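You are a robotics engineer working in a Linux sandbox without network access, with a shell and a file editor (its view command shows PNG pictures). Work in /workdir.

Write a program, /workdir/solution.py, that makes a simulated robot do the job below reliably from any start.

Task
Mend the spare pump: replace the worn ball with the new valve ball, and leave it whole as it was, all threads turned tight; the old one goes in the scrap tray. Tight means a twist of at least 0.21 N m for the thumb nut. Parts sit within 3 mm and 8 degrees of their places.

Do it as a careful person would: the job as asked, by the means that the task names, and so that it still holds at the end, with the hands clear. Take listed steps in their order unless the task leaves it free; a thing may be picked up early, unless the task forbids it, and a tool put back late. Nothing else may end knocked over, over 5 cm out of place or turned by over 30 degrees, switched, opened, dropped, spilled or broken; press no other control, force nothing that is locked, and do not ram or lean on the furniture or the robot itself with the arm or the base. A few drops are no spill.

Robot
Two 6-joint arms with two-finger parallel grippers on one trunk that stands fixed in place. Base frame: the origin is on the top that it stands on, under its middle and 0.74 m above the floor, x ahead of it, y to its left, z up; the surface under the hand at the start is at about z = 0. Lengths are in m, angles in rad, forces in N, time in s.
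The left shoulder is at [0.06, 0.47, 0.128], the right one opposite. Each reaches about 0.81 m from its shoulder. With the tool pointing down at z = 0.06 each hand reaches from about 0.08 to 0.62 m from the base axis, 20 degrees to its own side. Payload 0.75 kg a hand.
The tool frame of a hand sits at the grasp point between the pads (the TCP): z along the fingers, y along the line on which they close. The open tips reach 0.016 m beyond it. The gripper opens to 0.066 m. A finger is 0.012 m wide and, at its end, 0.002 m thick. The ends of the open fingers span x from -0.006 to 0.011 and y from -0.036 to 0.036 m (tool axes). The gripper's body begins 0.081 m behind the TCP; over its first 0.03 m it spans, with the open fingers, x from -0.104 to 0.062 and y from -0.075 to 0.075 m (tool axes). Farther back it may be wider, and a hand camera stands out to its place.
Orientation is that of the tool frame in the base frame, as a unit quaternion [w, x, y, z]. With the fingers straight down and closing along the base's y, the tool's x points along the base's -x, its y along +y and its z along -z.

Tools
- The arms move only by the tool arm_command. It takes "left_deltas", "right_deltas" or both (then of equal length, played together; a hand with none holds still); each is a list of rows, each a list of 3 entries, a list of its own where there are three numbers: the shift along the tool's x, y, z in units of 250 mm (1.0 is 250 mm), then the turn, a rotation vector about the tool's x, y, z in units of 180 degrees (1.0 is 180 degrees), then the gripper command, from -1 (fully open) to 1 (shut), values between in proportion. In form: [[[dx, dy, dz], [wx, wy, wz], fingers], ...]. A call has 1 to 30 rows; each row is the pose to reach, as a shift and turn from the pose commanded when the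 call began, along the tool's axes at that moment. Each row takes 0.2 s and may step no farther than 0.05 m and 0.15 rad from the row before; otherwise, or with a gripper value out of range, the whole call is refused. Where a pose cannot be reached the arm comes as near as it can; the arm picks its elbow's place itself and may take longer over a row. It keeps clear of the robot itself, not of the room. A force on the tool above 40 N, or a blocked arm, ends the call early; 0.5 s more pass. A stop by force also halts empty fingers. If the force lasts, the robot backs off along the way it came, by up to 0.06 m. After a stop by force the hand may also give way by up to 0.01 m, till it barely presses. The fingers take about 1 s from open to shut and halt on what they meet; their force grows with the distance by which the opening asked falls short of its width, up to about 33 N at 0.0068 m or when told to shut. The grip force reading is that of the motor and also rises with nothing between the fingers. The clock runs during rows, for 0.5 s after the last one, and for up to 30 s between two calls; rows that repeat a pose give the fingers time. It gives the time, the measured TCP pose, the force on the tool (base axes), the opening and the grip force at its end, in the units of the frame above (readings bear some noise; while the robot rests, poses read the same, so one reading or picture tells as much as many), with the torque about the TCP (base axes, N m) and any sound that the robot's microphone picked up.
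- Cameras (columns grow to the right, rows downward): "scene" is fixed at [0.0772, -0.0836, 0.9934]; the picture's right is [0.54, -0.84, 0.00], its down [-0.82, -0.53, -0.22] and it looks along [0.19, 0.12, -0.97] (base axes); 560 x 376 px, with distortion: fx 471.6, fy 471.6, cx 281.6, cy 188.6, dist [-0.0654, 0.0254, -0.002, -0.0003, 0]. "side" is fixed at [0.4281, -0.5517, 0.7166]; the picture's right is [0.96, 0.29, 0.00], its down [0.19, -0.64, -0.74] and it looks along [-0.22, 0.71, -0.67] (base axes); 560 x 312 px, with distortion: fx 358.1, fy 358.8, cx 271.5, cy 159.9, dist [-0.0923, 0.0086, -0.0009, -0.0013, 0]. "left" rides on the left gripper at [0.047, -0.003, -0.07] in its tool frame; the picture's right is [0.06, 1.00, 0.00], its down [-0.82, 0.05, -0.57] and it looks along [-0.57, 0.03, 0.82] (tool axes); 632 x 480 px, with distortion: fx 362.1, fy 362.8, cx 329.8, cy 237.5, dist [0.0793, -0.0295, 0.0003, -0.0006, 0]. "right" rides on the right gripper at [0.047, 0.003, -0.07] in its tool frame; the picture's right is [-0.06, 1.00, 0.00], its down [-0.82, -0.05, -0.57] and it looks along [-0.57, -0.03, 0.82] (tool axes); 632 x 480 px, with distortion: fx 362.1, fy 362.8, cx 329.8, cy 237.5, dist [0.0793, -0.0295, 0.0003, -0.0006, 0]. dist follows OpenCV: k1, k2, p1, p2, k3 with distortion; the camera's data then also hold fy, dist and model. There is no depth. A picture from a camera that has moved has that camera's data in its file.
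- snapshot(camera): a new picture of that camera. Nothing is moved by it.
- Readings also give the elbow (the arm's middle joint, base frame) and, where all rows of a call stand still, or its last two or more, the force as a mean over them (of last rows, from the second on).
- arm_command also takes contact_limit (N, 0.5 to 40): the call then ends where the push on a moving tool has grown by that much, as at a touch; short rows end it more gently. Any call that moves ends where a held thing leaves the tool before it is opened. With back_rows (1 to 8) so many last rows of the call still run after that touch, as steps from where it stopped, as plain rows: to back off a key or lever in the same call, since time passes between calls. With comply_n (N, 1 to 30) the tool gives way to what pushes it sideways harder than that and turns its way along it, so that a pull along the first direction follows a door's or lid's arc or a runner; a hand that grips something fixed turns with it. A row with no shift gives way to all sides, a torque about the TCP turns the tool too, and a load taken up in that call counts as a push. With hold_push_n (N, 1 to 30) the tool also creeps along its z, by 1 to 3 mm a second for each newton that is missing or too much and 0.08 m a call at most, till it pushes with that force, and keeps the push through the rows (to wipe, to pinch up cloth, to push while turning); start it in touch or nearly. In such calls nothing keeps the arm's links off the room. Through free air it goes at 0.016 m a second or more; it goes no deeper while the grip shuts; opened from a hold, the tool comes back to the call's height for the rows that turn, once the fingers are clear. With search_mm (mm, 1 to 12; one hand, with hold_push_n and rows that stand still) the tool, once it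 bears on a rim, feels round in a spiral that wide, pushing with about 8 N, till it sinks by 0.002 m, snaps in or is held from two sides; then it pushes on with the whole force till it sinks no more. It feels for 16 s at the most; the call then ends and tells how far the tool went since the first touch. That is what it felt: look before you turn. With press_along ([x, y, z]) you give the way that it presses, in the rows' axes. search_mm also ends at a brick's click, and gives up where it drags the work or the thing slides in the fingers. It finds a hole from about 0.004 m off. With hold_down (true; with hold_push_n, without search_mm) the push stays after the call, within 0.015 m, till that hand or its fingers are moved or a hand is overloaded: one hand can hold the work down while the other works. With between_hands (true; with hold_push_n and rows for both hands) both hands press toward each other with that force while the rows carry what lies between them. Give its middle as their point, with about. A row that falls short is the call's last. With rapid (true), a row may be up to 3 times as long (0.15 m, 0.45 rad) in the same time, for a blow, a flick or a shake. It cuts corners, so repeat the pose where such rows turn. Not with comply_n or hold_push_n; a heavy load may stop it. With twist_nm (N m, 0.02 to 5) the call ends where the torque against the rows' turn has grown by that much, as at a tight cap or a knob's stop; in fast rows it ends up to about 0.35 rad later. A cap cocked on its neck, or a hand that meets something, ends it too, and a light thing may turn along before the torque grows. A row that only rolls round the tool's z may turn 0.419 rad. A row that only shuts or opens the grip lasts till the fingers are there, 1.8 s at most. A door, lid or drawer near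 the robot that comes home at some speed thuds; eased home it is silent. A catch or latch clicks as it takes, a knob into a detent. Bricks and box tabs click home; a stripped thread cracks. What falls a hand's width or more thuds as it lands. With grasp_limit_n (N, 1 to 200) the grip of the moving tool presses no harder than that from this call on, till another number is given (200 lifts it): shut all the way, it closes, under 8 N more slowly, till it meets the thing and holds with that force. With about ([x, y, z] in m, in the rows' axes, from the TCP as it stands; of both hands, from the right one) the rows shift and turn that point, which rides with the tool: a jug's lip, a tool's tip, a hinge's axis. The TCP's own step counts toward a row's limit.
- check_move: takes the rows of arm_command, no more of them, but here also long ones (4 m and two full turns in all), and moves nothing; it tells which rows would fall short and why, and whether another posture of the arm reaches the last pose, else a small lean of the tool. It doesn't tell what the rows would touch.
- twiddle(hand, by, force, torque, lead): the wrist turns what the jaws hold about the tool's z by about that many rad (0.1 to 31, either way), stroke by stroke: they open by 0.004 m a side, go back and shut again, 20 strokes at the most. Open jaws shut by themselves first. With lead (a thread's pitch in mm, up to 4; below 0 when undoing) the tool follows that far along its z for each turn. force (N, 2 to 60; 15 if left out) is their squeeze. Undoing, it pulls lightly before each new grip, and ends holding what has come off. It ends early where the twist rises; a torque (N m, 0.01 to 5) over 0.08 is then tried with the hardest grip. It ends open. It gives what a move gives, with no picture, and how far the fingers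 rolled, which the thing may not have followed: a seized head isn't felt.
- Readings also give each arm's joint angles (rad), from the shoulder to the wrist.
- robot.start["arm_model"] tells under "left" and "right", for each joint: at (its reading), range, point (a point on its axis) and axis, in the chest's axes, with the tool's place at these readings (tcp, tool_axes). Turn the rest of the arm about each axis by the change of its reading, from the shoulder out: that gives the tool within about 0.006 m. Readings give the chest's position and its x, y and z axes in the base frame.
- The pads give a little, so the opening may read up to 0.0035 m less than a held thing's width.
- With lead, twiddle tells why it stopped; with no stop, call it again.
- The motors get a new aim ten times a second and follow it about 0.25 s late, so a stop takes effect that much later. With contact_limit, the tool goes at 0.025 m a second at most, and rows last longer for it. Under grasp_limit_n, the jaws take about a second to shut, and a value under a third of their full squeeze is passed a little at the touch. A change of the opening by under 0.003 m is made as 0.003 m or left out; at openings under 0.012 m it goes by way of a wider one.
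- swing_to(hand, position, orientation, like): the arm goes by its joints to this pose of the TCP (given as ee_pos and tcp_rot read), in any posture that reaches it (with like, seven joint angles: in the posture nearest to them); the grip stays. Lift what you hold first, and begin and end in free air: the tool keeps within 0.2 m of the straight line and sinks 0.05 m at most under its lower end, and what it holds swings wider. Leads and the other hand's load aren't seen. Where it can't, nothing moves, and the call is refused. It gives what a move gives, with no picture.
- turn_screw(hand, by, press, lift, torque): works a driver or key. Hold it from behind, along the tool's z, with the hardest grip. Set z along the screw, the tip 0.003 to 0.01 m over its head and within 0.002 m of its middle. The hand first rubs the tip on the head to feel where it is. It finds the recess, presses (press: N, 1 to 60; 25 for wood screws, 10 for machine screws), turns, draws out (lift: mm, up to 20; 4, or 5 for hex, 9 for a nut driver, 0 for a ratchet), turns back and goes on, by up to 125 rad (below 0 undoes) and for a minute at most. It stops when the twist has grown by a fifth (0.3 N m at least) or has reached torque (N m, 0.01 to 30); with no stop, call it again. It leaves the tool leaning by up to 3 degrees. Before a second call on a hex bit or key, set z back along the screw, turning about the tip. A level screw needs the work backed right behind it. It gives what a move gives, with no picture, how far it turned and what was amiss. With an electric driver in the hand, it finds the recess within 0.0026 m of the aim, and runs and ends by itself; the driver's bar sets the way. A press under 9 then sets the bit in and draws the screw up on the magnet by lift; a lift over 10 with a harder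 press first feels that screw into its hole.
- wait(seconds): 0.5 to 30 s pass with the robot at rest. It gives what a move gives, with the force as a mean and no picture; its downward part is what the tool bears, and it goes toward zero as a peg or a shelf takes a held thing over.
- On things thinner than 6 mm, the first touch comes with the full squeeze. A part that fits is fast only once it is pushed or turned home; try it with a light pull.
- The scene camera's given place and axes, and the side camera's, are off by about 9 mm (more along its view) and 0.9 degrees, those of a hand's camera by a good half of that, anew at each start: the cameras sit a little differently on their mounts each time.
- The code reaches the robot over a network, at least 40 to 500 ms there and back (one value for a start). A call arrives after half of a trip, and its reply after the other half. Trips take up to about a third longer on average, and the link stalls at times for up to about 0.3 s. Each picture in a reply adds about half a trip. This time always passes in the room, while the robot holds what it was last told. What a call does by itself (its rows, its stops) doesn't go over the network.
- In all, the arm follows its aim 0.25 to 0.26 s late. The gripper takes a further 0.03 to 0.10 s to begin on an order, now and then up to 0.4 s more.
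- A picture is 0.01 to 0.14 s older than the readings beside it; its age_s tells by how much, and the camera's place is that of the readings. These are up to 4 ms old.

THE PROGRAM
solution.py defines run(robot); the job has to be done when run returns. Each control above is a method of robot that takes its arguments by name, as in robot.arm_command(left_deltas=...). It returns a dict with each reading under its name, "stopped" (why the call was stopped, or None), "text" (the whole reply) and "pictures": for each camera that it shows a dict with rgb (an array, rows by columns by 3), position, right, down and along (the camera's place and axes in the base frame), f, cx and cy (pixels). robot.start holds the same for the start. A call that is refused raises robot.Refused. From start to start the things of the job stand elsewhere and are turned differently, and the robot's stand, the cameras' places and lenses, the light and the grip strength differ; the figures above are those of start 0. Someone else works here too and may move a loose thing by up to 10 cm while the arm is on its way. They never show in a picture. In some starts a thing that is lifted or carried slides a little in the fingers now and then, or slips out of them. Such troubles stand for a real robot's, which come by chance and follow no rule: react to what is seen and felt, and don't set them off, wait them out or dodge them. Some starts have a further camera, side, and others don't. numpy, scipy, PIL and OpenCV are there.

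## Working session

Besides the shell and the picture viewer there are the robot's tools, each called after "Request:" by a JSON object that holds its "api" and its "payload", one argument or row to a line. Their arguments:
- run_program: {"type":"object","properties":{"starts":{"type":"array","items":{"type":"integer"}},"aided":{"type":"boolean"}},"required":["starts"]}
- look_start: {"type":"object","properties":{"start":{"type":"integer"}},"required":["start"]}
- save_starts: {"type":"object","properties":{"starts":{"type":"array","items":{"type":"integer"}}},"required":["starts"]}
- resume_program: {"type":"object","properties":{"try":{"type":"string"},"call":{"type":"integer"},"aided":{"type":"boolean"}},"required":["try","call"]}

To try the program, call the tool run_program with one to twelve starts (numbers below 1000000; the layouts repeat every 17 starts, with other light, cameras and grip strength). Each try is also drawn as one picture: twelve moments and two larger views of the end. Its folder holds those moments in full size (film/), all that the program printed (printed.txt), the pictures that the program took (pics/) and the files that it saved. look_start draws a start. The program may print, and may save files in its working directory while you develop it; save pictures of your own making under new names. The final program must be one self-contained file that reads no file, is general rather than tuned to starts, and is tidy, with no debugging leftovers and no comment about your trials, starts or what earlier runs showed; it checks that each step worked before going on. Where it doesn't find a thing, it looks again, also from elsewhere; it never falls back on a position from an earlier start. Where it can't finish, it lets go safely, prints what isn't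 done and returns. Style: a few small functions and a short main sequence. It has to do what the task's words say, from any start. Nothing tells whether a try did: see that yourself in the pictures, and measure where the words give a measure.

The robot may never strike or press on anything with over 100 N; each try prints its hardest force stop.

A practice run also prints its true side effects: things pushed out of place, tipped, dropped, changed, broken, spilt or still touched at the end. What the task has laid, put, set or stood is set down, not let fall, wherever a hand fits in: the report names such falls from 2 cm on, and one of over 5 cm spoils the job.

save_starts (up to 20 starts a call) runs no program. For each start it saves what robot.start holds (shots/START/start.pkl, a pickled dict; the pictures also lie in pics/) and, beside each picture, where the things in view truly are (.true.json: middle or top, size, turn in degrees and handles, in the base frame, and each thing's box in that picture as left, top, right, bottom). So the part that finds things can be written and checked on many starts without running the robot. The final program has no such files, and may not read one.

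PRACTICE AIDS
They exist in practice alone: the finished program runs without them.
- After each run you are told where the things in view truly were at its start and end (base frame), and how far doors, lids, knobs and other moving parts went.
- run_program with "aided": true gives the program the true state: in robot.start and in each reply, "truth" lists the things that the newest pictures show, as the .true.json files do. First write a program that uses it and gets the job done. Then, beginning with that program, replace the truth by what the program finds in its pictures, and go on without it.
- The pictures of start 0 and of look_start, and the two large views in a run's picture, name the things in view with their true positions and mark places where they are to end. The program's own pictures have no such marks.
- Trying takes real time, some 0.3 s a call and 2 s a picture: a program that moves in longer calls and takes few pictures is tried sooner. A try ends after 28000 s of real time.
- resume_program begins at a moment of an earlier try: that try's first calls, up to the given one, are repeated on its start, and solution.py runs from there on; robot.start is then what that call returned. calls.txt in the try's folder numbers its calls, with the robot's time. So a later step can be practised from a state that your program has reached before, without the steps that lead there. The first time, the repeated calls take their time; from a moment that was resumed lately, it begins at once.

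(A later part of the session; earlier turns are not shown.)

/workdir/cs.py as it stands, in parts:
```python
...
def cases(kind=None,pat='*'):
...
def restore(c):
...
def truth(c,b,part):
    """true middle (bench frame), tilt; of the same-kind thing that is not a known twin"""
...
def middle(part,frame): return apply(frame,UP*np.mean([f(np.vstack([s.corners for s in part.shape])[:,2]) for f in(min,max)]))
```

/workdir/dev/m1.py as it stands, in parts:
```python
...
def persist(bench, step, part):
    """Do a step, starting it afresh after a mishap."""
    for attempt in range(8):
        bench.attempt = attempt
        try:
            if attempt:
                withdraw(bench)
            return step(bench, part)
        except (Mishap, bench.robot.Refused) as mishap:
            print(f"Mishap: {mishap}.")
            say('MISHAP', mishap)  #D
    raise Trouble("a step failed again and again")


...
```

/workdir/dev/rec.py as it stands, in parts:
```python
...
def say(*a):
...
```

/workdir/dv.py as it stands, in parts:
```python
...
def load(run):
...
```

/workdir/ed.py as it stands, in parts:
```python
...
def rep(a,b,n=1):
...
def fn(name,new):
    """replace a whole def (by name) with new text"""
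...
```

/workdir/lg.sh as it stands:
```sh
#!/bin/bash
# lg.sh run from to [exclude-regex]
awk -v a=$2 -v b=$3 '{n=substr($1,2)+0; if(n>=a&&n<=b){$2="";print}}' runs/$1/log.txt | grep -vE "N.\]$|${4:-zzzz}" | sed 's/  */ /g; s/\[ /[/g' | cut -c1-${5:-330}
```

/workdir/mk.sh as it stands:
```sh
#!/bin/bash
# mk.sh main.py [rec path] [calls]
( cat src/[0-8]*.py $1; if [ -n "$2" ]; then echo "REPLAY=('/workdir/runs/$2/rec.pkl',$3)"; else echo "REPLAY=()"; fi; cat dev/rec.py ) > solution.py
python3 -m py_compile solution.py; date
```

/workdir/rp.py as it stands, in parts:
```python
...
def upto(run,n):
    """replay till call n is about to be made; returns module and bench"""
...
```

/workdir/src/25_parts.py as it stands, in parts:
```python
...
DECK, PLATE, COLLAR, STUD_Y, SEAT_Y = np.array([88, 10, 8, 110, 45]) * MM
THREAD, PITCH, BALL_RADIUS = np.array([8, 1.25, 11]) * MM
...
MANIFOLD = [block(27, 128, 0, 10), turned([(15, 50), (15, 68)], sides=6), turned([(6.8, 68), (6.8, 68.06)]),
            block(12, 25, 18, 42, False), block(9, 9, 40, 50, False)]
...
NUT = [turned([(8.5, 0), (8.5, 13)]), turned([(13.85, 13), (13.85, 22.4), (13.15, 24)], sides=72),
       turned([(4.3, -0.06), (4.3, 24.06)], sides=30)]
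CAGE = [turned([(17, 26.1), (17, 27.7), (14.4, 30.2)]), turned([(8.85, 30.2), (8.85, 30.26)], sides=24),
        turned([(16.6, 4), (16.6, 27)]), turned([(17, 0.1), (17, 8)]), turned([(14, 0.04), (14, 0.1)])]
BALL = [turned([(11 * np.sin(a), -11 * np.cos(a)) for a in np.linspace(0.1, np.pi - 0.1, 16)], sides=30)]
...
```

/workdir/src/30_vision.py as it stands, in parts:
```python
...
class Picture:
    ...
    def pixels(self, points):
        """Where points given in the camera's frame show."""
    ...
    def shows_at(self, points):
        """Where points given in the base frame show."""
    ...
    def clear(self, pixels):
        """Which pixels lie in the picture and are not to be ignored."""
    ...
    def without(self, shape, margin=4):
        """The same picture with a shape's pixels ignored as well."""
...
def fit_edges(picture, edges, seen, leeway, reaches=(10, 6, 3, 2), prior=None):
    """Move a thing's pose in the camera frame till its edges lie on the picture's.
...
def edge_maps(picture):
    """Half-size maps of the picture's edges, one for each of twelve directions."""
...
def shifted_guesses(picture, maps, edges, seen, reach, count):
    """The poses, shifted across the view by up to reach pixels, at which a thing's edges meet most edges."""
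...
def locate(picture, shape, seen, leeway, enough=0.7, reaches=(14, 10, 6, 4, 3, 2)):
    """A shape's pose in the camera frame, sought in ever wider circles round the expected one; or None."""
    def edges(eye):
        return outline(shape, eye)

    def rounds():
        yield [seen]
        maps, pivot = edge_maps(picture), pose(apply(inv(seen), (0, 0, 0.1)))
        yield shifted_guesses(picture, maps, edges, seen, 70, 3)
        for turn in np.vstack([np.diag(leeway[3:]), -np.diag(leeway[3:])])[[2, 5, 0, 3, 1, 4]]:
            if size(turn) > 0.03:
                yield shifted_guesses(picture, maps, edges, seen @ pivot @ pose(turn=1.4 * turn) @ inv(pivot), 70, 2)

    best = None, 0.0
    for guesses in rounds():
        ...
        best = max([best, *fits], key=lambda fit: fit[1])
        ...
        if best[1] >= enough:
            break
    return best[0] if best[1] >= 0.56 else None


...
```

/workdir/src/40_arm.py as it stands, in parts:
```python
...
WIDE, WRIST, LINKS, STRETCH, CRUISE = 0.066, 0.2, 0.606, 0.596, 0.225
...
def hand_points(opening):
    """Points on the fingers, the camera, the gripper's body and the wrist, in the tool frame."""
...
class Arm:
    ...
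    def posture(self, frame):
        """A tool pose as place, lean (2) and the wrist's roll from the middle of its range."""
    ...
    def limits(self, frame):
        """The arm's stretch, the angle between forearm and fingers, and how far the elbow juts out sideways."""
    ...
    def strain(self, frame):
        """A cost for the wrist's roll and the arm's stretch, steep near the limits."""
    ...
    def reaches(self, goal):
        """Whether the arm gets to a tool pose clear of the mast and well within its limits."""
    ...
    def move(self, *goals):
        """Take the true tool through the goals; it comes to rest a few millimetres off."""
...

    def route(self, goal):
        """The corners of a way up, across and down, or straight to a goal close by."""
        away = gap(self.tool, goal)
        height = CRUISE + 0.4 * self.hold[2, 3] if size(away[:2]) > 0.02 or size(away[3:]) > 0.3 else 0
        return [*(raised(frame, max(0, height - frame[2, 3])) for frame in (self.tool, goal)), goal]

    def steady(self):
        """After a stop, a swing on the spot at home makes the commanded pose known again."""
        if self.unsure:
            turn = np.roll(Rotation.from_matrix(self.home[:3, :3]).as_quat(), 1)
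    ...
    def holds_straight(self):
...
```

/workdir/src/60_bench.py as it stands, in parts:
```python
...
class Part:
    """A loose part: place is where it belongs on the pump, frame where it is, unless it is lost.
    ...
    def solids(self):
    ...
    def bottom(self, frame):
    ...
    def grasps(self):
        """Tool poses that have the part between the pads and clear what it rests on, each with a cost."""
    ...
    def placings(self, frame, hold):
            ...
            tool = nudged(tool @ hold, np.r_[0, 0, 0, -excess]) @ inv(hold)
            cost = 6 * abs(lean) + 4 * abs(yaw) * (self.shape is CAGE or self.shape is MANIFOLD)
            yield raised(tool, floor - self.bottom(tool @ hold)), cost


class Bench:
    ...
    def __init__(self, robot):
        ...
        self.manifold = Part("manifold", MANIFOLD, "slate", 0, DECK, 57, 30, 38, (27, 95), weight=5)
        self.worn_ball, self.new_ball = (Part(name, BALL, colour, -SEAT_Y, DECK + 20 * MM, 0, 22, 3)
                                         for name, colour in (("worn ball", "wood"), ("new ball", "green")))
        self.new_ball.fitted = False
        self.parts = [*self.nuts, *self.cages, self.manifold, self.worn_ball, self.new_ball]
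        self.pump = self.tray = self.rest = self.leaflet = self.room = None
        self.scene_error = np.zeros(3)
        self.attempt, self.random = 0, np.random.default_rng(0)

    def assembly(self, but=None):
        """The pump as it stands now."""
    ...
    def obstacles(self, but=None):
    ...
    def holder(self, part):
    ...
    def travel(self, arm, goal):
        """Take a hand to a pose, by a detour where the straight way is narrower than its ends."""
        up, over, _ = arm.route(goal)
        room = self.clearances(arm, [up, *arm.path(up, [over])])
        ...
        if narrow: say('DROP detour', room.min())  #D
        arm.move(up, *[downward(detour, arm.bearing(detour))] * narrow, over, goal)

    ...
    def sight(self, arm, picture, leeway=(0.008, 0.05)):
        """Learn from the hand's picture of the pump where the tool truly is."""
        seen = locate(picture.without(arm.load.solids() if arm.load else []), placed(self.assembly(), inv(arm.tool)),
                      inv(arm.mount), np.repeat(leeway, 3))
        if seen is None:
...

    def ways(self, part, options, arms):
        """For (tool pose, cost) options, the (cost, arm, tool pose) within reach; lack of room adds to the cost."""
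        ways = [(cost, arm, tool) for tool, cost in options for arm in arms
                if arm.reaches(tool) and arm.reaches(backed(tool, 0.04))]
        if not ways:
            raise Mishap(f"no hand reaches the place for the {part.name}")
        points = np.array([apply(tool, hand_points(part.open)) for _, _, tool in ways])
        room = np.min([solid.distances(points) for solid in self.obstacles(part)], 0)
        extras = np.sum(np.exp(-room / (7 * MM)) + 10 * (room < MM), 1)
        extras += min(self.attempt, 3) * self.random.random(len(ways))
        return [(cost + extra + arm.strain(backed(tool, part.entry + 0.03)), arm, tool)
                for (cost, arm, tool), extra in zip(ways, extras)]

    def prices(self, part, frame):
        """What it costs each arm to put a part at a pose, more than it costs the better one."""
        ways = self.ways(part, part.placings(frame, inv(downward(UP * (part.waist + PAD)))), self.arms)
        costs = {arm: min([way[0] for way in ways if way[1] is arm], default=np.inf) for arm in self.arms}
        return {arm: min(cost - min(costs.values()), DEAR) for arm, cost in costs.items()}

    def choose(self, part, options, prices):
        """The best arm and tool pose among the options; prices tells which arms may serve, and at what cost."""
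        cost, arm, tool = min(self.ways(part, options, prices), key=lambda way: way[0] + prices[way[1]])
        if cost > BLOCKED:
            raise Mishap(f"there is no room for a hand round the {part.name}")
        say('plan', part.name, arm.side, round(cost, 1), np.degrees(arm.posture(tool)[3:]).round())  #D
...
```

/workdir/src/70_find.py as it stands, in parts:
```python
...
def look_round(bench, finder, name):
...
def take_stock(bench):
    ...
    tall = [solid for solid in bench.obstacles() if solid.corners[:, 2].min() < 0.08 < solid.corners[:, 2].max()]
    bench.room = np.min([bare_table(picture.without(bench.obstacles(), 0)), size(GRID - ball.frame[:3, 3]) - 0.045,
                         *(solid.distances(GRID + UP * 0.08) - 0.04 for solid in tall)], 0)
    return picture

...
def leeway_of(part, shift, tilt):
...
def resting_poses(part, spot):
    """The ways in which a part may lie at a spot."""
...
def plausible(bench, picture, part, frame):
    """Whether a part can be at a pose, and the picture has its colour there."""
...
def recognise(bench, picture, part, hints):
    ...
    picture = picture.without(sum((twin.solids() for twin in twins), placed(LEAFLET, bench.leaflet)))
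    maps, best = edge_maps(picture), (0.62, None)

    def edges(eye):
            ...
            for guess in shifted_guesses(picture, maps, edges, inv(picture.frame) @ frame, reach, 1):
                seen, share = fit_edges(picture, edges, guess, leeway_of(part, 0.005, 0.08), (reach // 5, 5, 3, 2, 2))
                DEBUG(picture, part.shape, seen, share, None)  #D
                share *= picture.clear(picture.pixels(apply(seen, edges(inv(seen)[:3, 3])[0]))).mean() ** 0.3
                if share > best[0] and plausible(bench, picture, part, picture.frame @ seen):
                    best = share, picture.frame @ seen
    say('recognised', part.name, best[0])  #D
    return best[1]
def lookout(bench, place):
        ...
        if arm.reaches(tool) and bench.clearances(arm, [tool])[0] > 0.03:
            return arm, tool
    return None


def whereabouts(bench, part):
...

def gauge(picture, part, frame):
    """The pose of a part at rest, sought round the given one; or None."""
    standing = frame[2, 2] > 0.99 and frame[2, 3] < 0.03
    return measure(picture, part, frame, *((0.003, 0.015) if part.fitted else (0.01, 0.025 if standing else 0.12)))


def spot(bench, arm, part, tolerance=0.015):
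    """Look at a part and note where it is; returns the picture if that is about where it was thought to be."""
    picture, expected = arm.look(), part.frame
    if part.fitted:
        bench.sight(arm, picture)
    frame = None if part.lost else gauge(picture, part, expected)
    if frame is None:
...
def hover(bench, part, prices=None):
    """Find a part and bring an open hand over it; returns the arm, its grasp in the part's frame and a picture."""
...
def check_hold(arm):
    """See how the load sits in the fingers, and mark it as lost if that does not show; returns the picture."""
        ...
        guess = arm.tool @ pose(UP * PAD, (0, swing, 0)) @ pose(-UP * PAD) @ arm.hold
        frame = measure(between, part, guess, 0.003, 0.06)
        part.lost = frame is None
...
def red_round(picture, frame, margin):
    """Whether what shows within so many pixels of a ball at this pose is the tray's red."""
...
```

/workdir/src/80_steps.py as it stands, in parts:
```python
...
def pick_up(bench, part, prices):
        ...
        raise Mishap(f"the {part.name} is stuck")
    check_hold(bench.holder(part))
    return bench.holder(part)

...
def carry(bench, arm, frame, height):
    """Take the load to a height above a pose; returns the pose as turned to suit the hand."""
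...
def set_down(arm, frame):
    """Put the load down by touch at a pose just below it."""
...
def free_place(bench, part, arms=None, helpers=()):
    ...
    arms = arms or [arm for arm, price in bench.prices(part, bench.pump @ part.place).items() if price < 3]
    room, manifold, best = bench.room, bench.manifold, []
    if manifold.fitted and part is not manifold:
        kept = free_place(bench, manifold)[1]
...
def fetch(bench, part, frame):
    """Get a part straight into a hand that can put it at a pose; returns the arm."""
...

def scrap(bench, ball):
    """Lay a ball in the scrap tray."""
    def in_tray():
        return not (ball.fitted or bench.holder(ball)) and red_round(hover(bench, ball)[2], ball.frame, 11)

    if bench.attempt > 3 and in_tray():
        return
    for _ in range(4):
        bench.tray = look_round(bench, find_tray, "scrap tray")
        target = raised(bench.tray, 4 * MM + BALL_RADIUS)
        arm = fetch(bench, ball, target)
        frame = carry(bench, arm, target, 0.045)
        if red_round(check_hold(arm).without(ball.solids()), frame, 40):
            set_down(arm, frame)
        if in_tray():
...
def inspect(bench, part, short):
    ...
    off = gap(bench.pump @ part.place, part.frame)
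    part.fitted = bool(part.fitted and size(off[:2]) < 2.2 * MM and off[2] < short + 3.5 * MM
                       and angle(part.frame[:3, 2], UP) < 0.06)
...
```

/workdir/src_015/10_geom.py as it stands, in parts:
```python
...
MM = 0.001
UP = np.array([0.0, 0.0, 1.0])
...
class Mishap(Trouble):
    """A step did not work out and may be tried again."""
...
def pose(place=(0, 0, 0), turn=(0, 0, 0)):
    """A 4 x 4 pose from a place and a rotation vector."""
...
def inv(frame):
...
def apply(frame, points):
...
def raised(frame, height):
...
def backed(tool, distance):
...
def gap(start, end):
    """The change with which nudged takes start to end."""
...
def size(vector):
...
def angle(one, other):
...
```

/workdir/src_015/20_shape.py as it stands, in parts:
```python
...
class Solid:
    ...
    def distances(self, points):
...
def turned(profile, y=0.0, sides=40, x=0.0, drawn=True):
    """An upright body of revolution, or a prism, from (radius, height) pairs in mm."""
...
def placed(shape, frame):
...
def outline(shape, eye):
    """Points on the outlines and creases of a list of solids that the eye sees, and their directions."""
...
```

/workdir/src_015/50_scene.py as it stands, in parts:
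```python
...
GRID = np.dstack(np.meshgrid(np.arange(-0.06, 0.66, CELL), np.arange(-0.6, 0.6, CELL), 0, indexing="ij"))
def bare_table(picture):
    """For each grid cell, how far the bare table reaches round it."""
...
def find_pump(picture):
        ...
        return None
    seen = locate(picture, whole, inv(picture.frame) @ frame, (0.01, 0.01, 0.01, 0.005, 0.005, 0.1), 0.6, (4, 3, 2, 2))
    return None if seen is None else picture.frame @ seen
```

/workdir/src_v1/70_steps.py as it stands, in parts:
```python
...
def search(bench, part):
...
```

```bash
cd /workdir && python3 - <<'E'
from ed import *
rep("turned([(4.3, -0.06), (4.3, 24.06)], sides=30)]","turned([(5.1, -0.06), (4.3, 24.06)], sides=30)]")
E
cat > t28.py <<'E'
"""all candidate fits for loose nut/cage pictures"""
from cs import *
import multiprocessing as mp
def one(c):
    b,pic,part=restore(c); t=truth(c,b,part)
    if t is None or not pic.clear(pic.shows_at(t[0][None]))[0]: return None
    d=size(t[0]-pic.frame[:3,3])
    if not .125<d<.4 or t[1]<5 and c['n']%5: return None
    maps=edge_maps(pic); edges=lambda e:outline(part.shape,e); out=[]
    spot=pose((*t[0][:2],max(0,t[0][2]-.015))); reach=int(min(70,8/d))
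    for k,tl in enumerate((.08,.2)):
      for frame in resting_poses(part,spot):
        for g in shifted_guesses(pic,maps,edges,inv(pic.frame)@frame,reach,1):
            seen,share=fit_edges(pic,edges,g,leeway_of(part,.005,tl),(reach//5,5,3,2,2)); sh=pic.clear(pic.pixels(apply(seen,edges(inv(seen)[:3,3])[0]))); f=pic.frame@seen
            out.append((k,share,sh.sum(),sh.mean(),part.bottom(f)-spot[2,3],size(middle(part,f)-t[0]),*f[:3,2]))
    return dict(id=f"{c['run'][:3]}_{c['run'][-3:]}:{c['n']}",name=part.name.split()[-1],tilt=t[1],d=d,c=np.array(out))
C=[c for c in cases() if c['part']<3 and not c['parts'][c['part']]['fitted']]
with mp.Pool(2) as P: out=[o for o in P.map(one,C,1) if o]
pickle.dump(out,open('cands.pkl','wb')); print(len(out))
E
export OMP_NUM_THREADS=1 OPENBLAS_NUM_THREADS=1; time python3 t28.py
cat > t29.py <<'E'
import pickle,numpy as np
D=[d for d in pickle.load(open('cands.pkl','rb')) if len(d['c'])]
def ev(tag,f,k,show=False):
    for name in('nut','cage'):
        M=[];bad=[];err=[]
        for d in D:
            if d['name']!=name: continue
            c=d['c']; c=c[c[:,0]==k]; s=f(c[:,1]*c[:,3]**.3,c[:,2],c[:,4]); tilt=np.degrees(np.arccos(c[:,8].clip(-1,1))); good=(abs(tilt-d['tilt'])<30)&(c[:,5]<.02)
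            if not good.any(): continue
            g=np.flatnonzero(good)[s[good].argmax()]; wrong=(c[:,6:9]@c[g,6:9]<.7)
            m=s[g]-s[wrong].max(); M.append(m); err.append(abs(tilt[g]-d['tilt']))
            if m<0.02: bad.append((d['id'],d['tilt'],round(float(m),2)))
        print(tag,k,name,len(M),'neg',int((np.array(M)<0).sum()),np.percentile(M,[2,5,20,50]).round(2),'tilt err',np.percentile(err,[50,90,98]).round(),bad if show else '')
for k in(0,1):
    ev('share',lambda s,n,z:s,k)
    ev('z',lambda s,n,z:s-8*abs(z),k)
    ev('logn',lambda s,n,z:s+.3*np.log(n),k)
    ev('both',lambda s,n,z:s+.3*np.log(n)-5*abs(z),k,True)
E
python3 t29.py
```

```text
368
share 0 nut 247 neg 13 [-0.05 -0.    0.13  0.29] tilt err [1. 3. 5.] 
share 0 cage 112 neg 2 [0.   0.01 0.07 0.21] tilt err [ 1.  3. 13.] 
z 0 nut 247 neg 7 [-0.02  0.02  0.14  0.3 ] tilt err [1. 3. 5.] 
z 0 cage 112 neg 2 [0.   0.01 0.08 0.2 ] tilt err [ 1.  2. 13.] 
logn 0 nut 247 neg 13 [-0.03  0.    0.16  0.27] tilt err [1. 3. 5.] 
logn 0 cage 112 neg 2 [0.   0.   0.08 0.2 ] tilt err [ 1.  3. 13.] 
both 0 nut 247 neg 6 [-0.    0.03  0.19  0.29] tilt err [1. 3. 5.] [('013_111:487', 180, 0.01), ('015_106:144', 180, 0.01), ('015_117:77', 90, 0.0), ('015_117:80', 90, 0.01), ('015_121:91', 180, -0.0), ('015_121:103', 180, -0.06), ('016_117:163', 180, -0.08), ('016_118:602', 180, -0.03), ('016_130:470', 180, 0.0), ('016_130:515', 180, -0.01), ('016_130:515', 180, -0.01)]
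both 0 cage 112 neg 1 [0.01 0.01 0.08 0.2 ] tilt err [ 1.  3. 13.] [('015_130:240', 90, 0.01), ('015_130:717', 90, 0.01), ('016_111:353', 90, 0.02), ('016_111:451', 90, 0.01), ('016_111:456', 90, 0.01), ('016_111:460', 90, 0.01), ('016_111:460', 90, 0.01), ('016_126:311', 160, -0.09)]
share 1 nut 247 neg 17 [-0.08 -0.04  0.13  0.29] tilt err [1. 4. 6.] 
share 1 cage 112 neg 0 [0.01 0.01 0.11 0.22] tilt err [ 1.  4. 10.] 
z 1 nut 247 neg 11 [-0.05  0.01  0.15  0.3 ] tilt err [1. 4. 6.] 
z 1 cage 112 neg 4 [-0.01  0.02  0.12  0.22] tilt err [ 1.  4. 10.] 
logn 1 nut 247 neg 16 [-0.05 -0.03  0.16  0.27] tilt err [1. 4. 6.] 
logn 1 cage 112 neg 2 [0.   0.04 0.12 0.22] tilt err [ 1.  3. 10.] 
both 1 nut 247 neg 12 [-0.03  0.02  0.18  0.29] tilt err [1. 4. 6.] [('013_106:380', 180, -0.02), ('013_111:487', 180, -0.03), ('015_106:144', 180, -0.03), ('015_117:77', 90, 0.02), ('015_118:513', 180, 0.02), ('015_121:91', 180, -0.04), ('015_121:103', 180, -0.04), ('015_121:108', 180, -0.0), ('015_127:69', 180, -0.03), ('016_117:163', 180, -0.02), ('016_118:605', 180, 0.02), ('016_118:605', 180, 0.02), ('016_129:492', 180, -0.03), ('016_130:470', 180, -0.01), ('016_130:515', 180, -0.03), ('016_130:515', 180, -0.03)]
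both 1 cage 112 neg 2 [0.   0.03 0.12 0.22] tilt err [ 1.  3. 10.] [('015_118:376', 90, 0.0), ('015_130:717', 90, 0.0), ('016_111:460', 90, -0.03), ('016_111:460', 90, -0.03), ('016_126:311', 160, 0.01)]
real	2m53.978s
user	5m34.722s
sys	0m4.152s
```

```bash
cd /workdir && cat > t30.py <<'E'
from cs import *
import multiprocessing as mp
def one(c):
    b,pic,part=restore(c); t=truth(c,b,part); r=c['result']
    if t is None or r is None or size(middle(part,r)-t[0])>.025: return None
    edges=lambda e:outline(part.shape,e); lee=leeway_of(part,.01,.12)
    s0,a=fit_edges(pic,edges,inv(pic.frame)@r,lee,(6,4,3,2))
    s1,bb=fit_edges(pic,edges,s0@pose(part.middle,(0,np.pi,0))@pose(-part.middle),lee,(14,10,6,4,3,2))
    return (f"{c['run'][:3]}_{c['run'][-3:]}:{c['n']}",part.name.split()[-1],t[1],round(np.degrees(angle(r[:3,2],UP))),round(float(size(s0[:3,3])),2),round(float(a),2),round(float(bb),2))
C=[c for c in cases('spot') if c['part']<4]
with mp.Pool(2) as P: out=[o for o in P.map(one,C,4) if o]
for name in('nut','cage'):
    for lo,hi in((0,20),(20,130),(130,181)):
        q=[o for o in out if o[1]==name and lo<=o[2]<hi and abs(o[2]-o[3])<30]; d=np.array([o[5]-o[6] for o in q]); print(name,lo,len(q),np.percentile(d,[0,1,5,20,50]).round(2),[o[:1]+o[4:] for o in q if o[5]-o[6]<.02 and (name=='nut' or o[0][2]=='6')])
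    print(' wrong',[o[:1]+o[4:] for o in out if o[1]==name and abs(o[2]-o[3])>100])
E
export OMP_NUM_THREADS=1 OPENBLAS_NUM_THREADS=1; time python3 t30.py
```

```text
nut 0 462 [-0.24 -0.22 -0.14  0.22  0.27] [('013_106:15', 0.14, 0.35, 0.52), ('013_106:83', 0.13, 0.29, 0.38), ('013_111:81', 0.14, 0.41, 0.63), ('014_117:80', 0.13, 0.39, 0.52), ('014_118:15', 0.14, 0.3, 0.48), ('014_126:15', 0.14, 0.31, 0.51), ('014_126:82', 0.13, 0.39, 0.53), ('015_106:15', 0.14, 0.35, 0.52), ('015_106:82', 0.13, 0.33, 0.37), ('015_118:15', 0.14, 0.28, 0.5), ('015_121:15', 0.15, 0.29, 0.52), ('015_126:15', 0.14, 0.3, 0.5), ('015_126:104', 0.13, 0.38, 0.61), ('015_127:15', 0.13, 0.45, 0.53), ('015_127:140', 0.13, 0.31, 0.36), ('015_128:15', 0.13, 0.33, 0.52), ('015_128:78', 0.14, 0.34, 0.52), ('015_129:15', 0.13, 0.31, 0.5), ('015_129:81', 0.12, 0.36, 0.56), ('015_130:15', 0.14, 0.32, 0.53), ('015_130:83', 0.14, 0.41, 0.51), ('015_131:15', 0.14, 0.32, 0.51), ('016_106:15', 0.14, 0.32, 0.54), ('016_111:82', 0.13, 0.41, 0.55), ('016_117:107', 0.13, 0.32, 0.32), ('016_118:15', 0.14, 0.3, 0.51), ('016_118:103', 0.13, 0.42, 0.41), ('016_121:15', 0.15, 0.31, 0.53), ('016_121:81', 0.13, 0.31, 0.37), ('016_126:15', 0.14, 0.29, 0.5), ('016_127:15', 0.13, 0.45, 0.58), ('016_128:15', 0.13, 0.32, 0.52), ('016_128:79', 0.14, 0.41, 0.54), ('016_129:15', 0.13, 0.27, 0.51), ('016_130:15', 0.14, 0.34, 0.52), ('016_130:102', 0.14, 0.37, 0.38), ('016_131:15', 0.14, 0.32, 0.54), ('016_131:83', 0.13, 0.41, 0.51)]
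nut 20 182 [0.04 0.11 0.25 0.33 0.4 ] []
nut 130 84 [-0.1  -0.09 -0.01  0.11  0.35] [('013_111:503', 0.08, 0.83, 0.85), ('015_121:70', 0.14, 0.82, 0.8), ('015_121:72', 0.11, 0.78, 0.81), ('015_121:85', 0.09, 0.75, 0.84), ('015_121:110', 0.11, 0.81, 0.89), ('016_130:515', 0.15, 0.77, 0.87)]
 wrong [('016_117:69', 0.16, 0.74, 0.79), ('016_117:71', 0.16, 0.74, 0.95), ('016_117:73', 0.14, 0.7, 0.88), ('016_117:79', 0.11, 0.74, 0.86), ('016_130:427', 0.17, 0.81, 0.83), ('016_130:430', 0.17, 0.78, 0.95), ('016_130:432', 0.15, 0.8, 0.93), ('016_130:439', 0.12, 0.76, 0.85), ('016_130:466', 0.17, 0.83, 0.75), ('016_130:470', 0.17, 0.86, 0.84), ('016_130:472', 0.13, 0.62, 0.6), ('016_130:482', 0.11, 0.71, 0.86)]
cage 0 216 [0.03 0.06 0.09 0.15 0.2 ] []
cage 20 72 [-0.39 -0.28 -0.19  0.02  0.26] []
cage 130 27 [-0.12 -0.12 -0.08  0.18  0.29] []
 wrong [('015_127:289', 0.13, 0.46, 0.42), ('015_127:291', 0.11, 0.48, 0.36), ('015_127:297', 0.08, 0.46, 0.36), ('015_129:366', 0.13, 0.51, 0.47), ('015_129:368', 0.11, 0.43, 0.45), ('015_129:376', 0.08, 0.39, 0.41), ('015_130:561', 0.15, 0.56, 0.93), ('015_130:566', 0.17, 0.66, 0.91), ('015_130:568', 0.14, 0.67, 0.9), ('015_130:642', 0.15, 0.44, 0.82), ('015_130:646', 0.16, 0.72, 0.87), ('015_130:648', 0.14, 0.63, 0.9), ('015_130:653', 0.11, 0.49, 0.74)]
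real	0m32.929s
user	0m55.872s
sys	0m3.830s
```

```bash
cd /workdir && python3 - <<'E'
from ed import *
fn('scrap','''
def scrap(bench, ball):
    """Lay a ball in the scrap tray."""
    for _ in range(4):
        if not (ball.fitted or bench.holder(ball)) and red_round(hover(bench, ball)[2], ball.frame, 11):
            return
        bench.tray = look_round(bench, find_tray, "scrap tray")
        target = raised(bench.tray, 4 * MM + BALL_RADIUS)
        arm = fetch(bench, ball, target)
        frame = carry(bench, arm, target, 0.045)
        if red_round(check_hold(arm).without(ball.solids()), frame, 40):
            set_down(arm, frame)
    raise Mishap(f"the {ball.name} is not in the scrap tray")
''')
# headroom
rep('''    bench.room = np.min([bare_table(picture.without(bench.obstacles(), 0)), size(GRID - ball.frame[:3, 3]) - 0.045,
                         *(solid.distances(GRID + UP * 0.08) - 0.04 for solid in tall)], 0)
''','''    bench.headroom = np.min([solid.distances(GRID + UP * 0.08) for solid in tall], 0)
    bench.room = np.minimum(bare_table(picture.without(bench.obstacles(), 0)), size(GRID - ball.frame[:3, 3]) - 0.045)
''')
rep("self.leaflet = self.room = None","self.leaflet = self.room = self.headroom = None")
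rep('''    room, manifold, best = bench.room, bench.manifold, []
''','''    askew = any(arm.load is part and not arm.holds_straight() for arm in arms)
    room, manifold, best = np.minimum(bench.room, bench.headroom - (0.09 if askew else 0.04)), bench.manifold, []
''')
# back out
rep('''    check_hold(bench.holder(part))
    return bench.holder(part)''','''    check_hold(bench.holder(part))
    return bench.holder(part)''')
fn('route','''
    def route(self, goal):
        """The corners of a way up, across and down, or straight to a goal close by; off the table it backs out."""
        away, start = gap(self.tool, goal), backed(self.tool, max(0, 0.085 - self.tool[2, 3]))
        if size(away[:2]) < 0.02 and size(away[3:]) < 0.3:
            return self.tool, self.tool, goal
        height = CRUISE + 0.4 * self.hold[2, 3]
        return start, *(raised(frame, max(0, height - frame[2, 3])) for frame in (start, goal))
''')
rep("up, over, _ = arm.route(goal)","out, up, over = arm.route(goal)")
rep("arm.move(up, *[downward","arm.move(out, up, *[downward")
fn('ways','''
    def ways(self, part, options, arms):
        """For (tool pose, cost) options, the (cost, arm, tool pose) within reach.

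        Lack of room adds to the cost, and so does likeness to a pose that has failed.
        """
        ways = [(cost, arm, tool) for tool, cost in options for arm in arms
                if arm.reaches(tool) and arm.reaches(backed(tool, 0.04))]
        if not ways:
            raise Mishap(f"no hand reaches the place for the {part.name}")
        hand = hand_points(part.open)
        points = np.array([apply(tool, hand) for _, _, tool in ways])
        room = np.min([solid.distances(points) for solid in self.obstacles(part)], 0)
        extras = np.sum(np.exp(-room / (7 * MM)) + 10 * (room < MM), 1)
        extras += 40 * np.any(room[:, hand[:, 2] < -0.05] < 7 * MM, 1)
        return [(cost + extra + arm.strain(backed(tool, part.entry + 0.03))
                 + sum(12 * np.exp(-size(gap(tool, other) * np.repeat((20, 5), 3))) for other in self.failed), arm, tool)
                for (cost, arm, tool), extra in zip(ways, extras)]
''')
rep('''        self.attempt, self.random = 0, np.random.default_rng(0)
''','''        self.attempt, self.chosen, self.failed = 0, np.eye(4), []
''')
rep('''        cost, arm, tool = min(self.ways(part, options, prices), key=lambda way: way[0] + prices[way[1]])
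''','''        cost, arm, tool = min(self.ways(part, options, prices), key=lambda way: way[0] + prices[way[1]])
        self.chosen = tool
''')
rep('''                return arm
        arm.move(backed(arm.tool, 0.06))
''','''                return arm
        bench.failed.append(bench.chosen)
        arm.move(backed(arm.tool, 0.06))
''')
# merit and flip
rep('''    """A shape's pose in the camera frame, sought in ever wider circles round the expected one; or None."""''',
'''    """A shape's pose in the camera frame (or None), sought in widening circles round the expected one, and its fit."""''')
rep("    return best[0] if best[1] >= 0.56 else None","    return best if best[1] >= 0.56 else (None, 0.0)")
rep("""    seen = locate(picture, whole, inv(picture.frame) @ frame, (0.01, 0.01, 0.01, 0.005, 0.005, 0.1), 0.6, (4, 3, 2, 2))""",
"""    leeway = 0.01, 0.01, 0.01, 0.005, 0.005, 0.1
    seen, _ = locate(picture, whole, inv(picture.frame) @ frame, leeway, 0.6, (4, 3, 2, 2))""")
rep("""        seen = locate(picture.without(arm.load.solids() if arm.load else []), placed(self.assembly(), inv(arm.tool)),
                      inv(arm.mount), np.repeat(leeway, 3))""","""        seen, _ = locate(picture.without(arm.load.solids() if arm.load else []),
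                         placed(self.assembly(), inv(arm.tool)), inv(arm.mount), np.repeat(leeway, 3))""")
fn('measure','''
def merit(part, frame, share):
    """How well a part fits at a pose, from the share of its edges that were found; less if it dips into the table."""
    return share + 10 * min(0, part.bottom(frame))


def measure(picture, part, frame, shift, tilt):
    """A part's pose from a picture (or None), sought round the given one, and its merit."""
    seen, share = locate(picture, part.shape, inv(picture.frame) @ frame, leeway_of(part, shift, tilt))
    return (None, 0.0) if seen is None else (picture.frame @ seen, merit(part, picture.frame @ seen, share))
''')
fn('gauge','''
def gauge(picture, part, frame):
    """The pose of a part at rest, sought round the given one and, if it is loose, end for end as well; or None."""
    standing = frame[2, 2] > 0.99 and frame[2, 3] < 0.03
    leeway = (0.003, 0.015) if part.fitted else (0.01, 0.025 if standing else 0.12)
    frame, score = measure(picture, part, frame, *leeway)
    if frame is None or part.fitted or np.pi not in part.tilts:
        return frame
    other, rival = measure(picture, part, frame @ pose(2 * part.middle, (0, np.pi, 0)), *leeway)
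    say('flip', round(score, 2), round(rival, 2))  #D
    return other if rival > score + 0.06 else frame
''')
rep("frame = measure(between, part, guess, 0.003, 0.06)","frame, _ = measure(between, part, guess, 0.003, 0.06)")
rep("leeway_of(part, 0.005, 0.08), (reach // 5","leeway_of(part, 0.005, 0.14), (reach // 5")
rep('''                if share > best[0] and plausible(bench, picture, part, picture.frame @ seen):
                    best = share, picture.frame @ seen
''','''                score = merit(part, picture.frame @ seen, share)
                if share > 0.62 and score > best[0] and plausible(bench, picture, part, picture.frame @ seen):
                    best = score, picture.frame @ seen
''')
rep("maps, best = edge_maps(picture), (0.62, None)","maps, best = edge_maps(picture), (0.5, None)")
rep("size(off[:2]) < 2.2 * MM and off[2] < short + 3.5 * MM","size(off[:2]) < 2.2 * MM and -3.5 * MM < off[2] < short + 3.5 * MM")
rep('''        self.worn_ball, self.new_ball = (Part(name, BALL, colour, -SEAT_Y, DECK + 20 * MM, 0, 22, 3)
                                         for name, colour in (("worn ball", "wood"), ("new ball", "green")))
''','''        self.worn_ball = Part("worn ball", BALL, "wood", -SEAT_Y, DECK + 20 * MM, 2, 22, 3)
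        self.new_ball = Part("new ball", BALL, "green", -SEAT_Y, DECK + 20 * MM, 0, 22, 3)
''')
E
python3 - <<'E'
s=open('/workdir/dev/m1.py').read()
s=s.replace('''    for attempt in range(8):
        bench.attempt = attempt
''','''    bench.failed = []
    for attempt in range(8):
        bench.attempt = attempt
''').replace('''            print(f"Mishap: {mishap}.")
''','''            print(f"Mishap: {mishap}.")
            bench.failed.append(bench.chosen)
''')
open('/workdir/dev/m1.py','w').write(s)
E
grep -n "spot left nut\|spot right nut" runs/01[346]*/log.txt | python3 -c "
import sys,re,numpy as np
z=[]
for l in sys.stdin:
    m=re.search(r'nut \[(.*?)\] tilt .* true \[(.*?)\] (\d+)',l)
    if m and int(m[3])<5:
        a=np.array(m[1].split(),float);t=np.array(m[2].split(),float); z.append((t[2],a[2]+12-t[2]))
z=np.array(z); print(np.percentile(z[z[:,0]<50,1],[0,1,10,50,90,99,100]),np.percentile(z[z[:,0]>50,1],[0,1,10,50,90,99,100]))"
./mk.sh dev/m1.py; export OMP_NUM_THREADS=1; cat mock.py | head -70
```

```text
[-5.9   -3.99  -1.3    0.9    2.89   4.895  5.7  ] [-0.9 -0.7 -0.2  1.   1.9  2.4  2.9]
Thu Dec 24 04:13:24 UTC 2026
import sys,pickle,numpy as np
import solution as S
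from dv import load,snaps
class Fake:
    Refused=KeyError
    def __init__(s,run):
        R=load(run); s.start=dict(R[0]); s.P={c:snaps(R,c)[0][1] for c in ('scene','left','right')}; s.r={k:v for k,v in s.start.items() if k not in('pictures','truth')}; s.r['text']=''
        s.T={h:S.pose(s.r[h+'_ee_pos'],S.Rotation.from_quat(np.roll(s.r[h+'_tcp_rot'],-1)).as_rotvec()) for h in('left','right')}
    def rep(s,h):
        s.r[h+'_ee_pos']=s.T[h][:3,3]; s.r[h+'_tcp_rot']=np.roll(S.Rotation.from_matrix(s.T[h][:3,:3]).as_quat(),1); return dict(s.r)
    def snapshot(s,camera): return dict(pictures={camera:s.P[camera]})
    def swing_to(s,hand,position,orientation,like):
        s.T[hand]=S.pose(position,S.Rotation.from_quat(np.roll(orientation,-1)).as_rotvec()); return s.rep(hand)
    def arm_command(s,left_deltas=None,right_deltas=None,**kw):
        h='left' if left_deltas else 'right'; rows=left_deltas or right_deltas; d,w,g=rows[-1]; assert len(rows)<=30 and -1<=g<=1
        s.r['time']=round(s.r['time']+.7+.2*len(rows),1); s.r['stopped']='twist' if 'twist_nm' in kw else None; s.r[h+'_ft_torque']=[0,0,.4]
        s.T[h]=s.T[h]@S.pose(np.array(d)*.25,np.array(w)*np.pi); o=(1-g)*.033; s.r[h+'_gripper_width']=o+(.007 if o<.03 else 0); return s.rep(h)
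loc=S.locate
S.locate=lambda p,sh,seen,*a: loc(p,sh,seen,*a) if p.rgb.shape[1]!=632 else seen
def lower(s,goal):
    s.move(S.raised(goal,.025*(goal[2,3]<.07))); return True
S.Arm.lower=lower
def single_out(b,ball):
    for part in (*b.cages,ball): part.frame,part.fitted,part.lost=b.pump@part.place,True,False
S.single_out=single_out
S.red_round=lambda *a: True
tg=S.tighten
def tighten(arm,nut): nut.frame[2,3]=nut.place[2,3]; return tg(arm,nut)
S.tighten=tighten
S.pickle=type('P',(),dict(dump=staticmethod(lambda *a:0)))
import os; os.chdir('/tmp')
for n in sys.argv[1:]:
    print(n,end=' '); S.run(Fake(n if 'start' in n else f'007_start{n}')); sys.stdout.flush(); os.system("grep -E 'plan (new|worn|manif)|free|MISH' log.txt | cut -d' ' -f3- | awk '!s[$0]++' | sed 's/plan //; s/np.float..//g; s/array//; s/  */ /g' | tr '\n' ';'; grep -A30 Traceback log.txt; echo")
```

```bash
cd /workdir && python3 - <<'E'
from ed import *
rep("4 * abs(yaw) * (self.shape is CAGE or self.shape is MANIFOLD)","abs(yaw) * (15 if self.shape is MANIFOLD else 4 * (self.shape is CAGE))")
E
sed -i 's/!=632 else seen$/!=632 else (seen,.9)/' mock.py; ./mk.sh dev/m1.py; ls -d runs/007* | xargs; export OMP_NUM_THREADS=1 OPENBLAS_NUM_THREADS=1; sed -i "s/^import os; os.chdir('\/tmp')/import os,tempfile; os.chdir(tempfile.mkdtemp())/" mock.py
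sed -i "s/grep -E 'plan (new|worn|manif)|free|MISH' log.txt/grep -E 'plan .* (left|right) [0-9]{2}|MISH' log.txt/" mock.py
(ls -d runs/013* runs/014_start1{14,15,16,17,18,19,20,24,26} | sed 's/runs.//' | xargs -P2 -n1 sh -c 'python3 mock.py $0 | grep -v wall | tr "\n" " "; echo')
```

```text
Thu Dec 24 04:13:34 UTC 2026
runs/007_start1 runs/007_start10 runs/007_start11 runs/007_start12 runs/007_start13 runs/007_start14 runs/007_start15 runs/007_start4 runs/007_start5 runs/007_start7 runs/007_start8 runs/007_start9
013_start105 The pump is mended. worn ball left 11.4 [ -6. -23. -124.]; 
013_start104 The pump is mended. worn ball left 11.5 [-21. 12. 129.];new ball right 10.6 [21. 12. 61.]; 
013_start106 The pump is mended.  
013_start108 The pump is mended.  
013_start110 The pump is mended.  
013_start111 The pump is mended.  
013_start112 The pump is mended. worn ball left 11.5 [ -6. -23. -126.]; 
013_start113 The pump is mended. worn ball left 11.4 [ -6. -23. -129.];worn ball left 10.1 [-0. -0. -4.]; 
014_start114 The pump is mended.  
014_start115 The pump is mended. new ball right 61.0 [ 6. 23. 78.]; 
014_start116 The pump is mended. worn ball left 10.0 [-12. -3. 2.]; 
014_start117 The pump is mended.  
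014_start118 The pump is mended. worn ball left 10.0 [-12. -3. 0.]; 
014_start119 The pump is mended. worn ball left 10.0 [-12. -3. -7.];worn ball left 10.1 [-11. -4. -12.];worn ball left 10.4 [-11. -4. -12.];new ball right 10.4 [31. 18. 62.]; 
014_start120 The pump is mended. worn ball left 11.7 [-21. -12. 7.]; 
014_start124 The pump is mended.  
014_start126 The pump is mended. worn ball left 11.4 [ -6. -23. -128.]; 
```

```bash
cd /workdir && grep "plan new ball" runs/014_start115/log.txt runs/012_start13/log.txt | cut -c1-120; cat > t27.py <<'E'
from rp import *
import re
run='014_start115'
n=int(re.search(r'#(\d+) \S+ plan new ball',open(f'runs/{run}/log.txt').read())[1])
S,b=upto(run,n+5); arm=b.arms[1]; part=b.new_ball; print(part.frame[:3,3],b.leaflet[:3,3],b.pump[:3,3])
H=S.hand_points(part.open)
for c,a,t in sorted(b.ways(part,part.grasps(),b.arms),key=lambda w:w[0])[:8]:
    P=S.apply(t,H); print(a.side,round(c),np.degrees(a.posture(t)[3:]).round(),np.round(a.limits(t),3),[(i,round(float(s.distances(P).min()),3),H[s.distances(P).argmin()]) for i,s in enumerate(b.obstacles(part)) if s.distances(P).min()<.012])
E
python3 t27.py; ./lg.sh 014_start115 238 256 "fit" 150
```

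```text
runs/014_start115/log.txt:#240 364.6 plan new ball right 9.4 [31. 18. 34.]
runs/014_start115/log.txt:#255 385.3 plan new ball right 8.0 [-0.  0.  4.]
runs/014_start115/log.txt:#276 409.0 plan new ball right 9.7 [ 0. -0.  4.]
runs/012_start13/log.txt:#249 315.1 plan new ball right 8.9 [31. 18. 34.]
runs/012_start13/log.txt:#263 332.3 plan new ball right 9.4 [-0.  0.  4.]
runs/012_start13/log.txt:#281 349.5 plan new ball right 9.6 [ 0. -0.  4.]
[ 0.0811 -0.0184  0.0094] [0.51 0.09 0.  ] [0.2333 0.0634 0.    ]
#238 plan worn ball left 10.0 [-0. -0. -32.]
#240 spot worn ball [69.4 222.7 15.6] tilt [0. -0.] yaw -68.0 true [75. 224. 15.] 1
#240 red 2254 1.0
#240 plan new ball right 9.4 [31. 18. 34.]
#244 spot new ball [-151.1 -83.8 9.4] tilt [-0. -0.] yaw 0.8 true [-145. -85. 11.] 0
#246 spot new ball [-150.9 -85. 9.5] tilt [-0. -0.] yaw 0.8 true [-145. -85. 11.] 0
#246 settle -4.0,11.1,-6.9 1.1,-0.5,-0.1 r z41.8 lag -0,-5,-5 f -1,-3,1 tq 0.06 w 35.7
#247 settle -0.2,2.6,-1.0 0.5,-0.1,0.1 r z35.9 lag -1,-5,-5 f -0,-3,1 tq 0.05 w 35.7
#248 settle 0.1,0.3,-1.0 0.4,-0.0,-0.0 r z35.9 lag -1,-5,-5 f -1,-3,1 tq 0.04 w 35.7
#248 settle -3.4,6.4,-10.7 0.4,-0.0,-0.0 r z35.9 lag -1,-5,-5 f -1,-3,1 tq 0.04 w 35.7
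#249 settle -0.9,2.0,-2.5 0.4,-0.1,0.1 r z27.7 lag -1,-6,-5 f -1,-2,1 tq 0.04 w 35.7
#250 settle -3.0,4.6,-6.7 0.5,-0.1,0.1 r z25.4 lag -0,-6,-5 f -0,-3,2 tq 0.03 w 35.7
#251 settle -0.5,1.2,-1.6 0.5,-0.1,0.1 r z20.3 lag -0,-6,-5 f -0,-4,1 tq 0.06 w 35.7
#252 settle 0.5,-0.3,-1.2 -0.1,-0.0,-0.4 r z19.9 lag -1,-5,-4 f -0,-4,2 tq 0.03 w 35.7
#253 spot new ball [-151.3 -85.6 9.2] tilt [-0. -0.] yaw 0.8 true [-145. -85. 11.] 0
#254 grip r z19.6 lag -1,-5,-5 f -1,-2,1 tq 0.04 w 19.8
#255 hold -0.8,-0.5,1.1 0.0,0.0,0.0 [-0.5913 -0.0001 -0.8064 0.0023 -0.0001 0.0117]
#255 plan new ball right 8.0 [-0. 0. 4.]Traceback (most recent call last):
  File "/workdir/t27.py", line 8, in <module>
    P=S.apply(t,H); print(a.side,round(c),np.degrees(a.posture(t)[3:]).round(),np.round(a.limits(t),3),[(i,round(float(s.distances(P).min()),3),H[s.distances(P).argmin()]) for i,s in enumerate(b.obstacles(part)) if s.distances(P).min()<.012])
                                                                                        ^^^^^^^^
AttributeError: 'Arm' object has no attribute 'limits'
```

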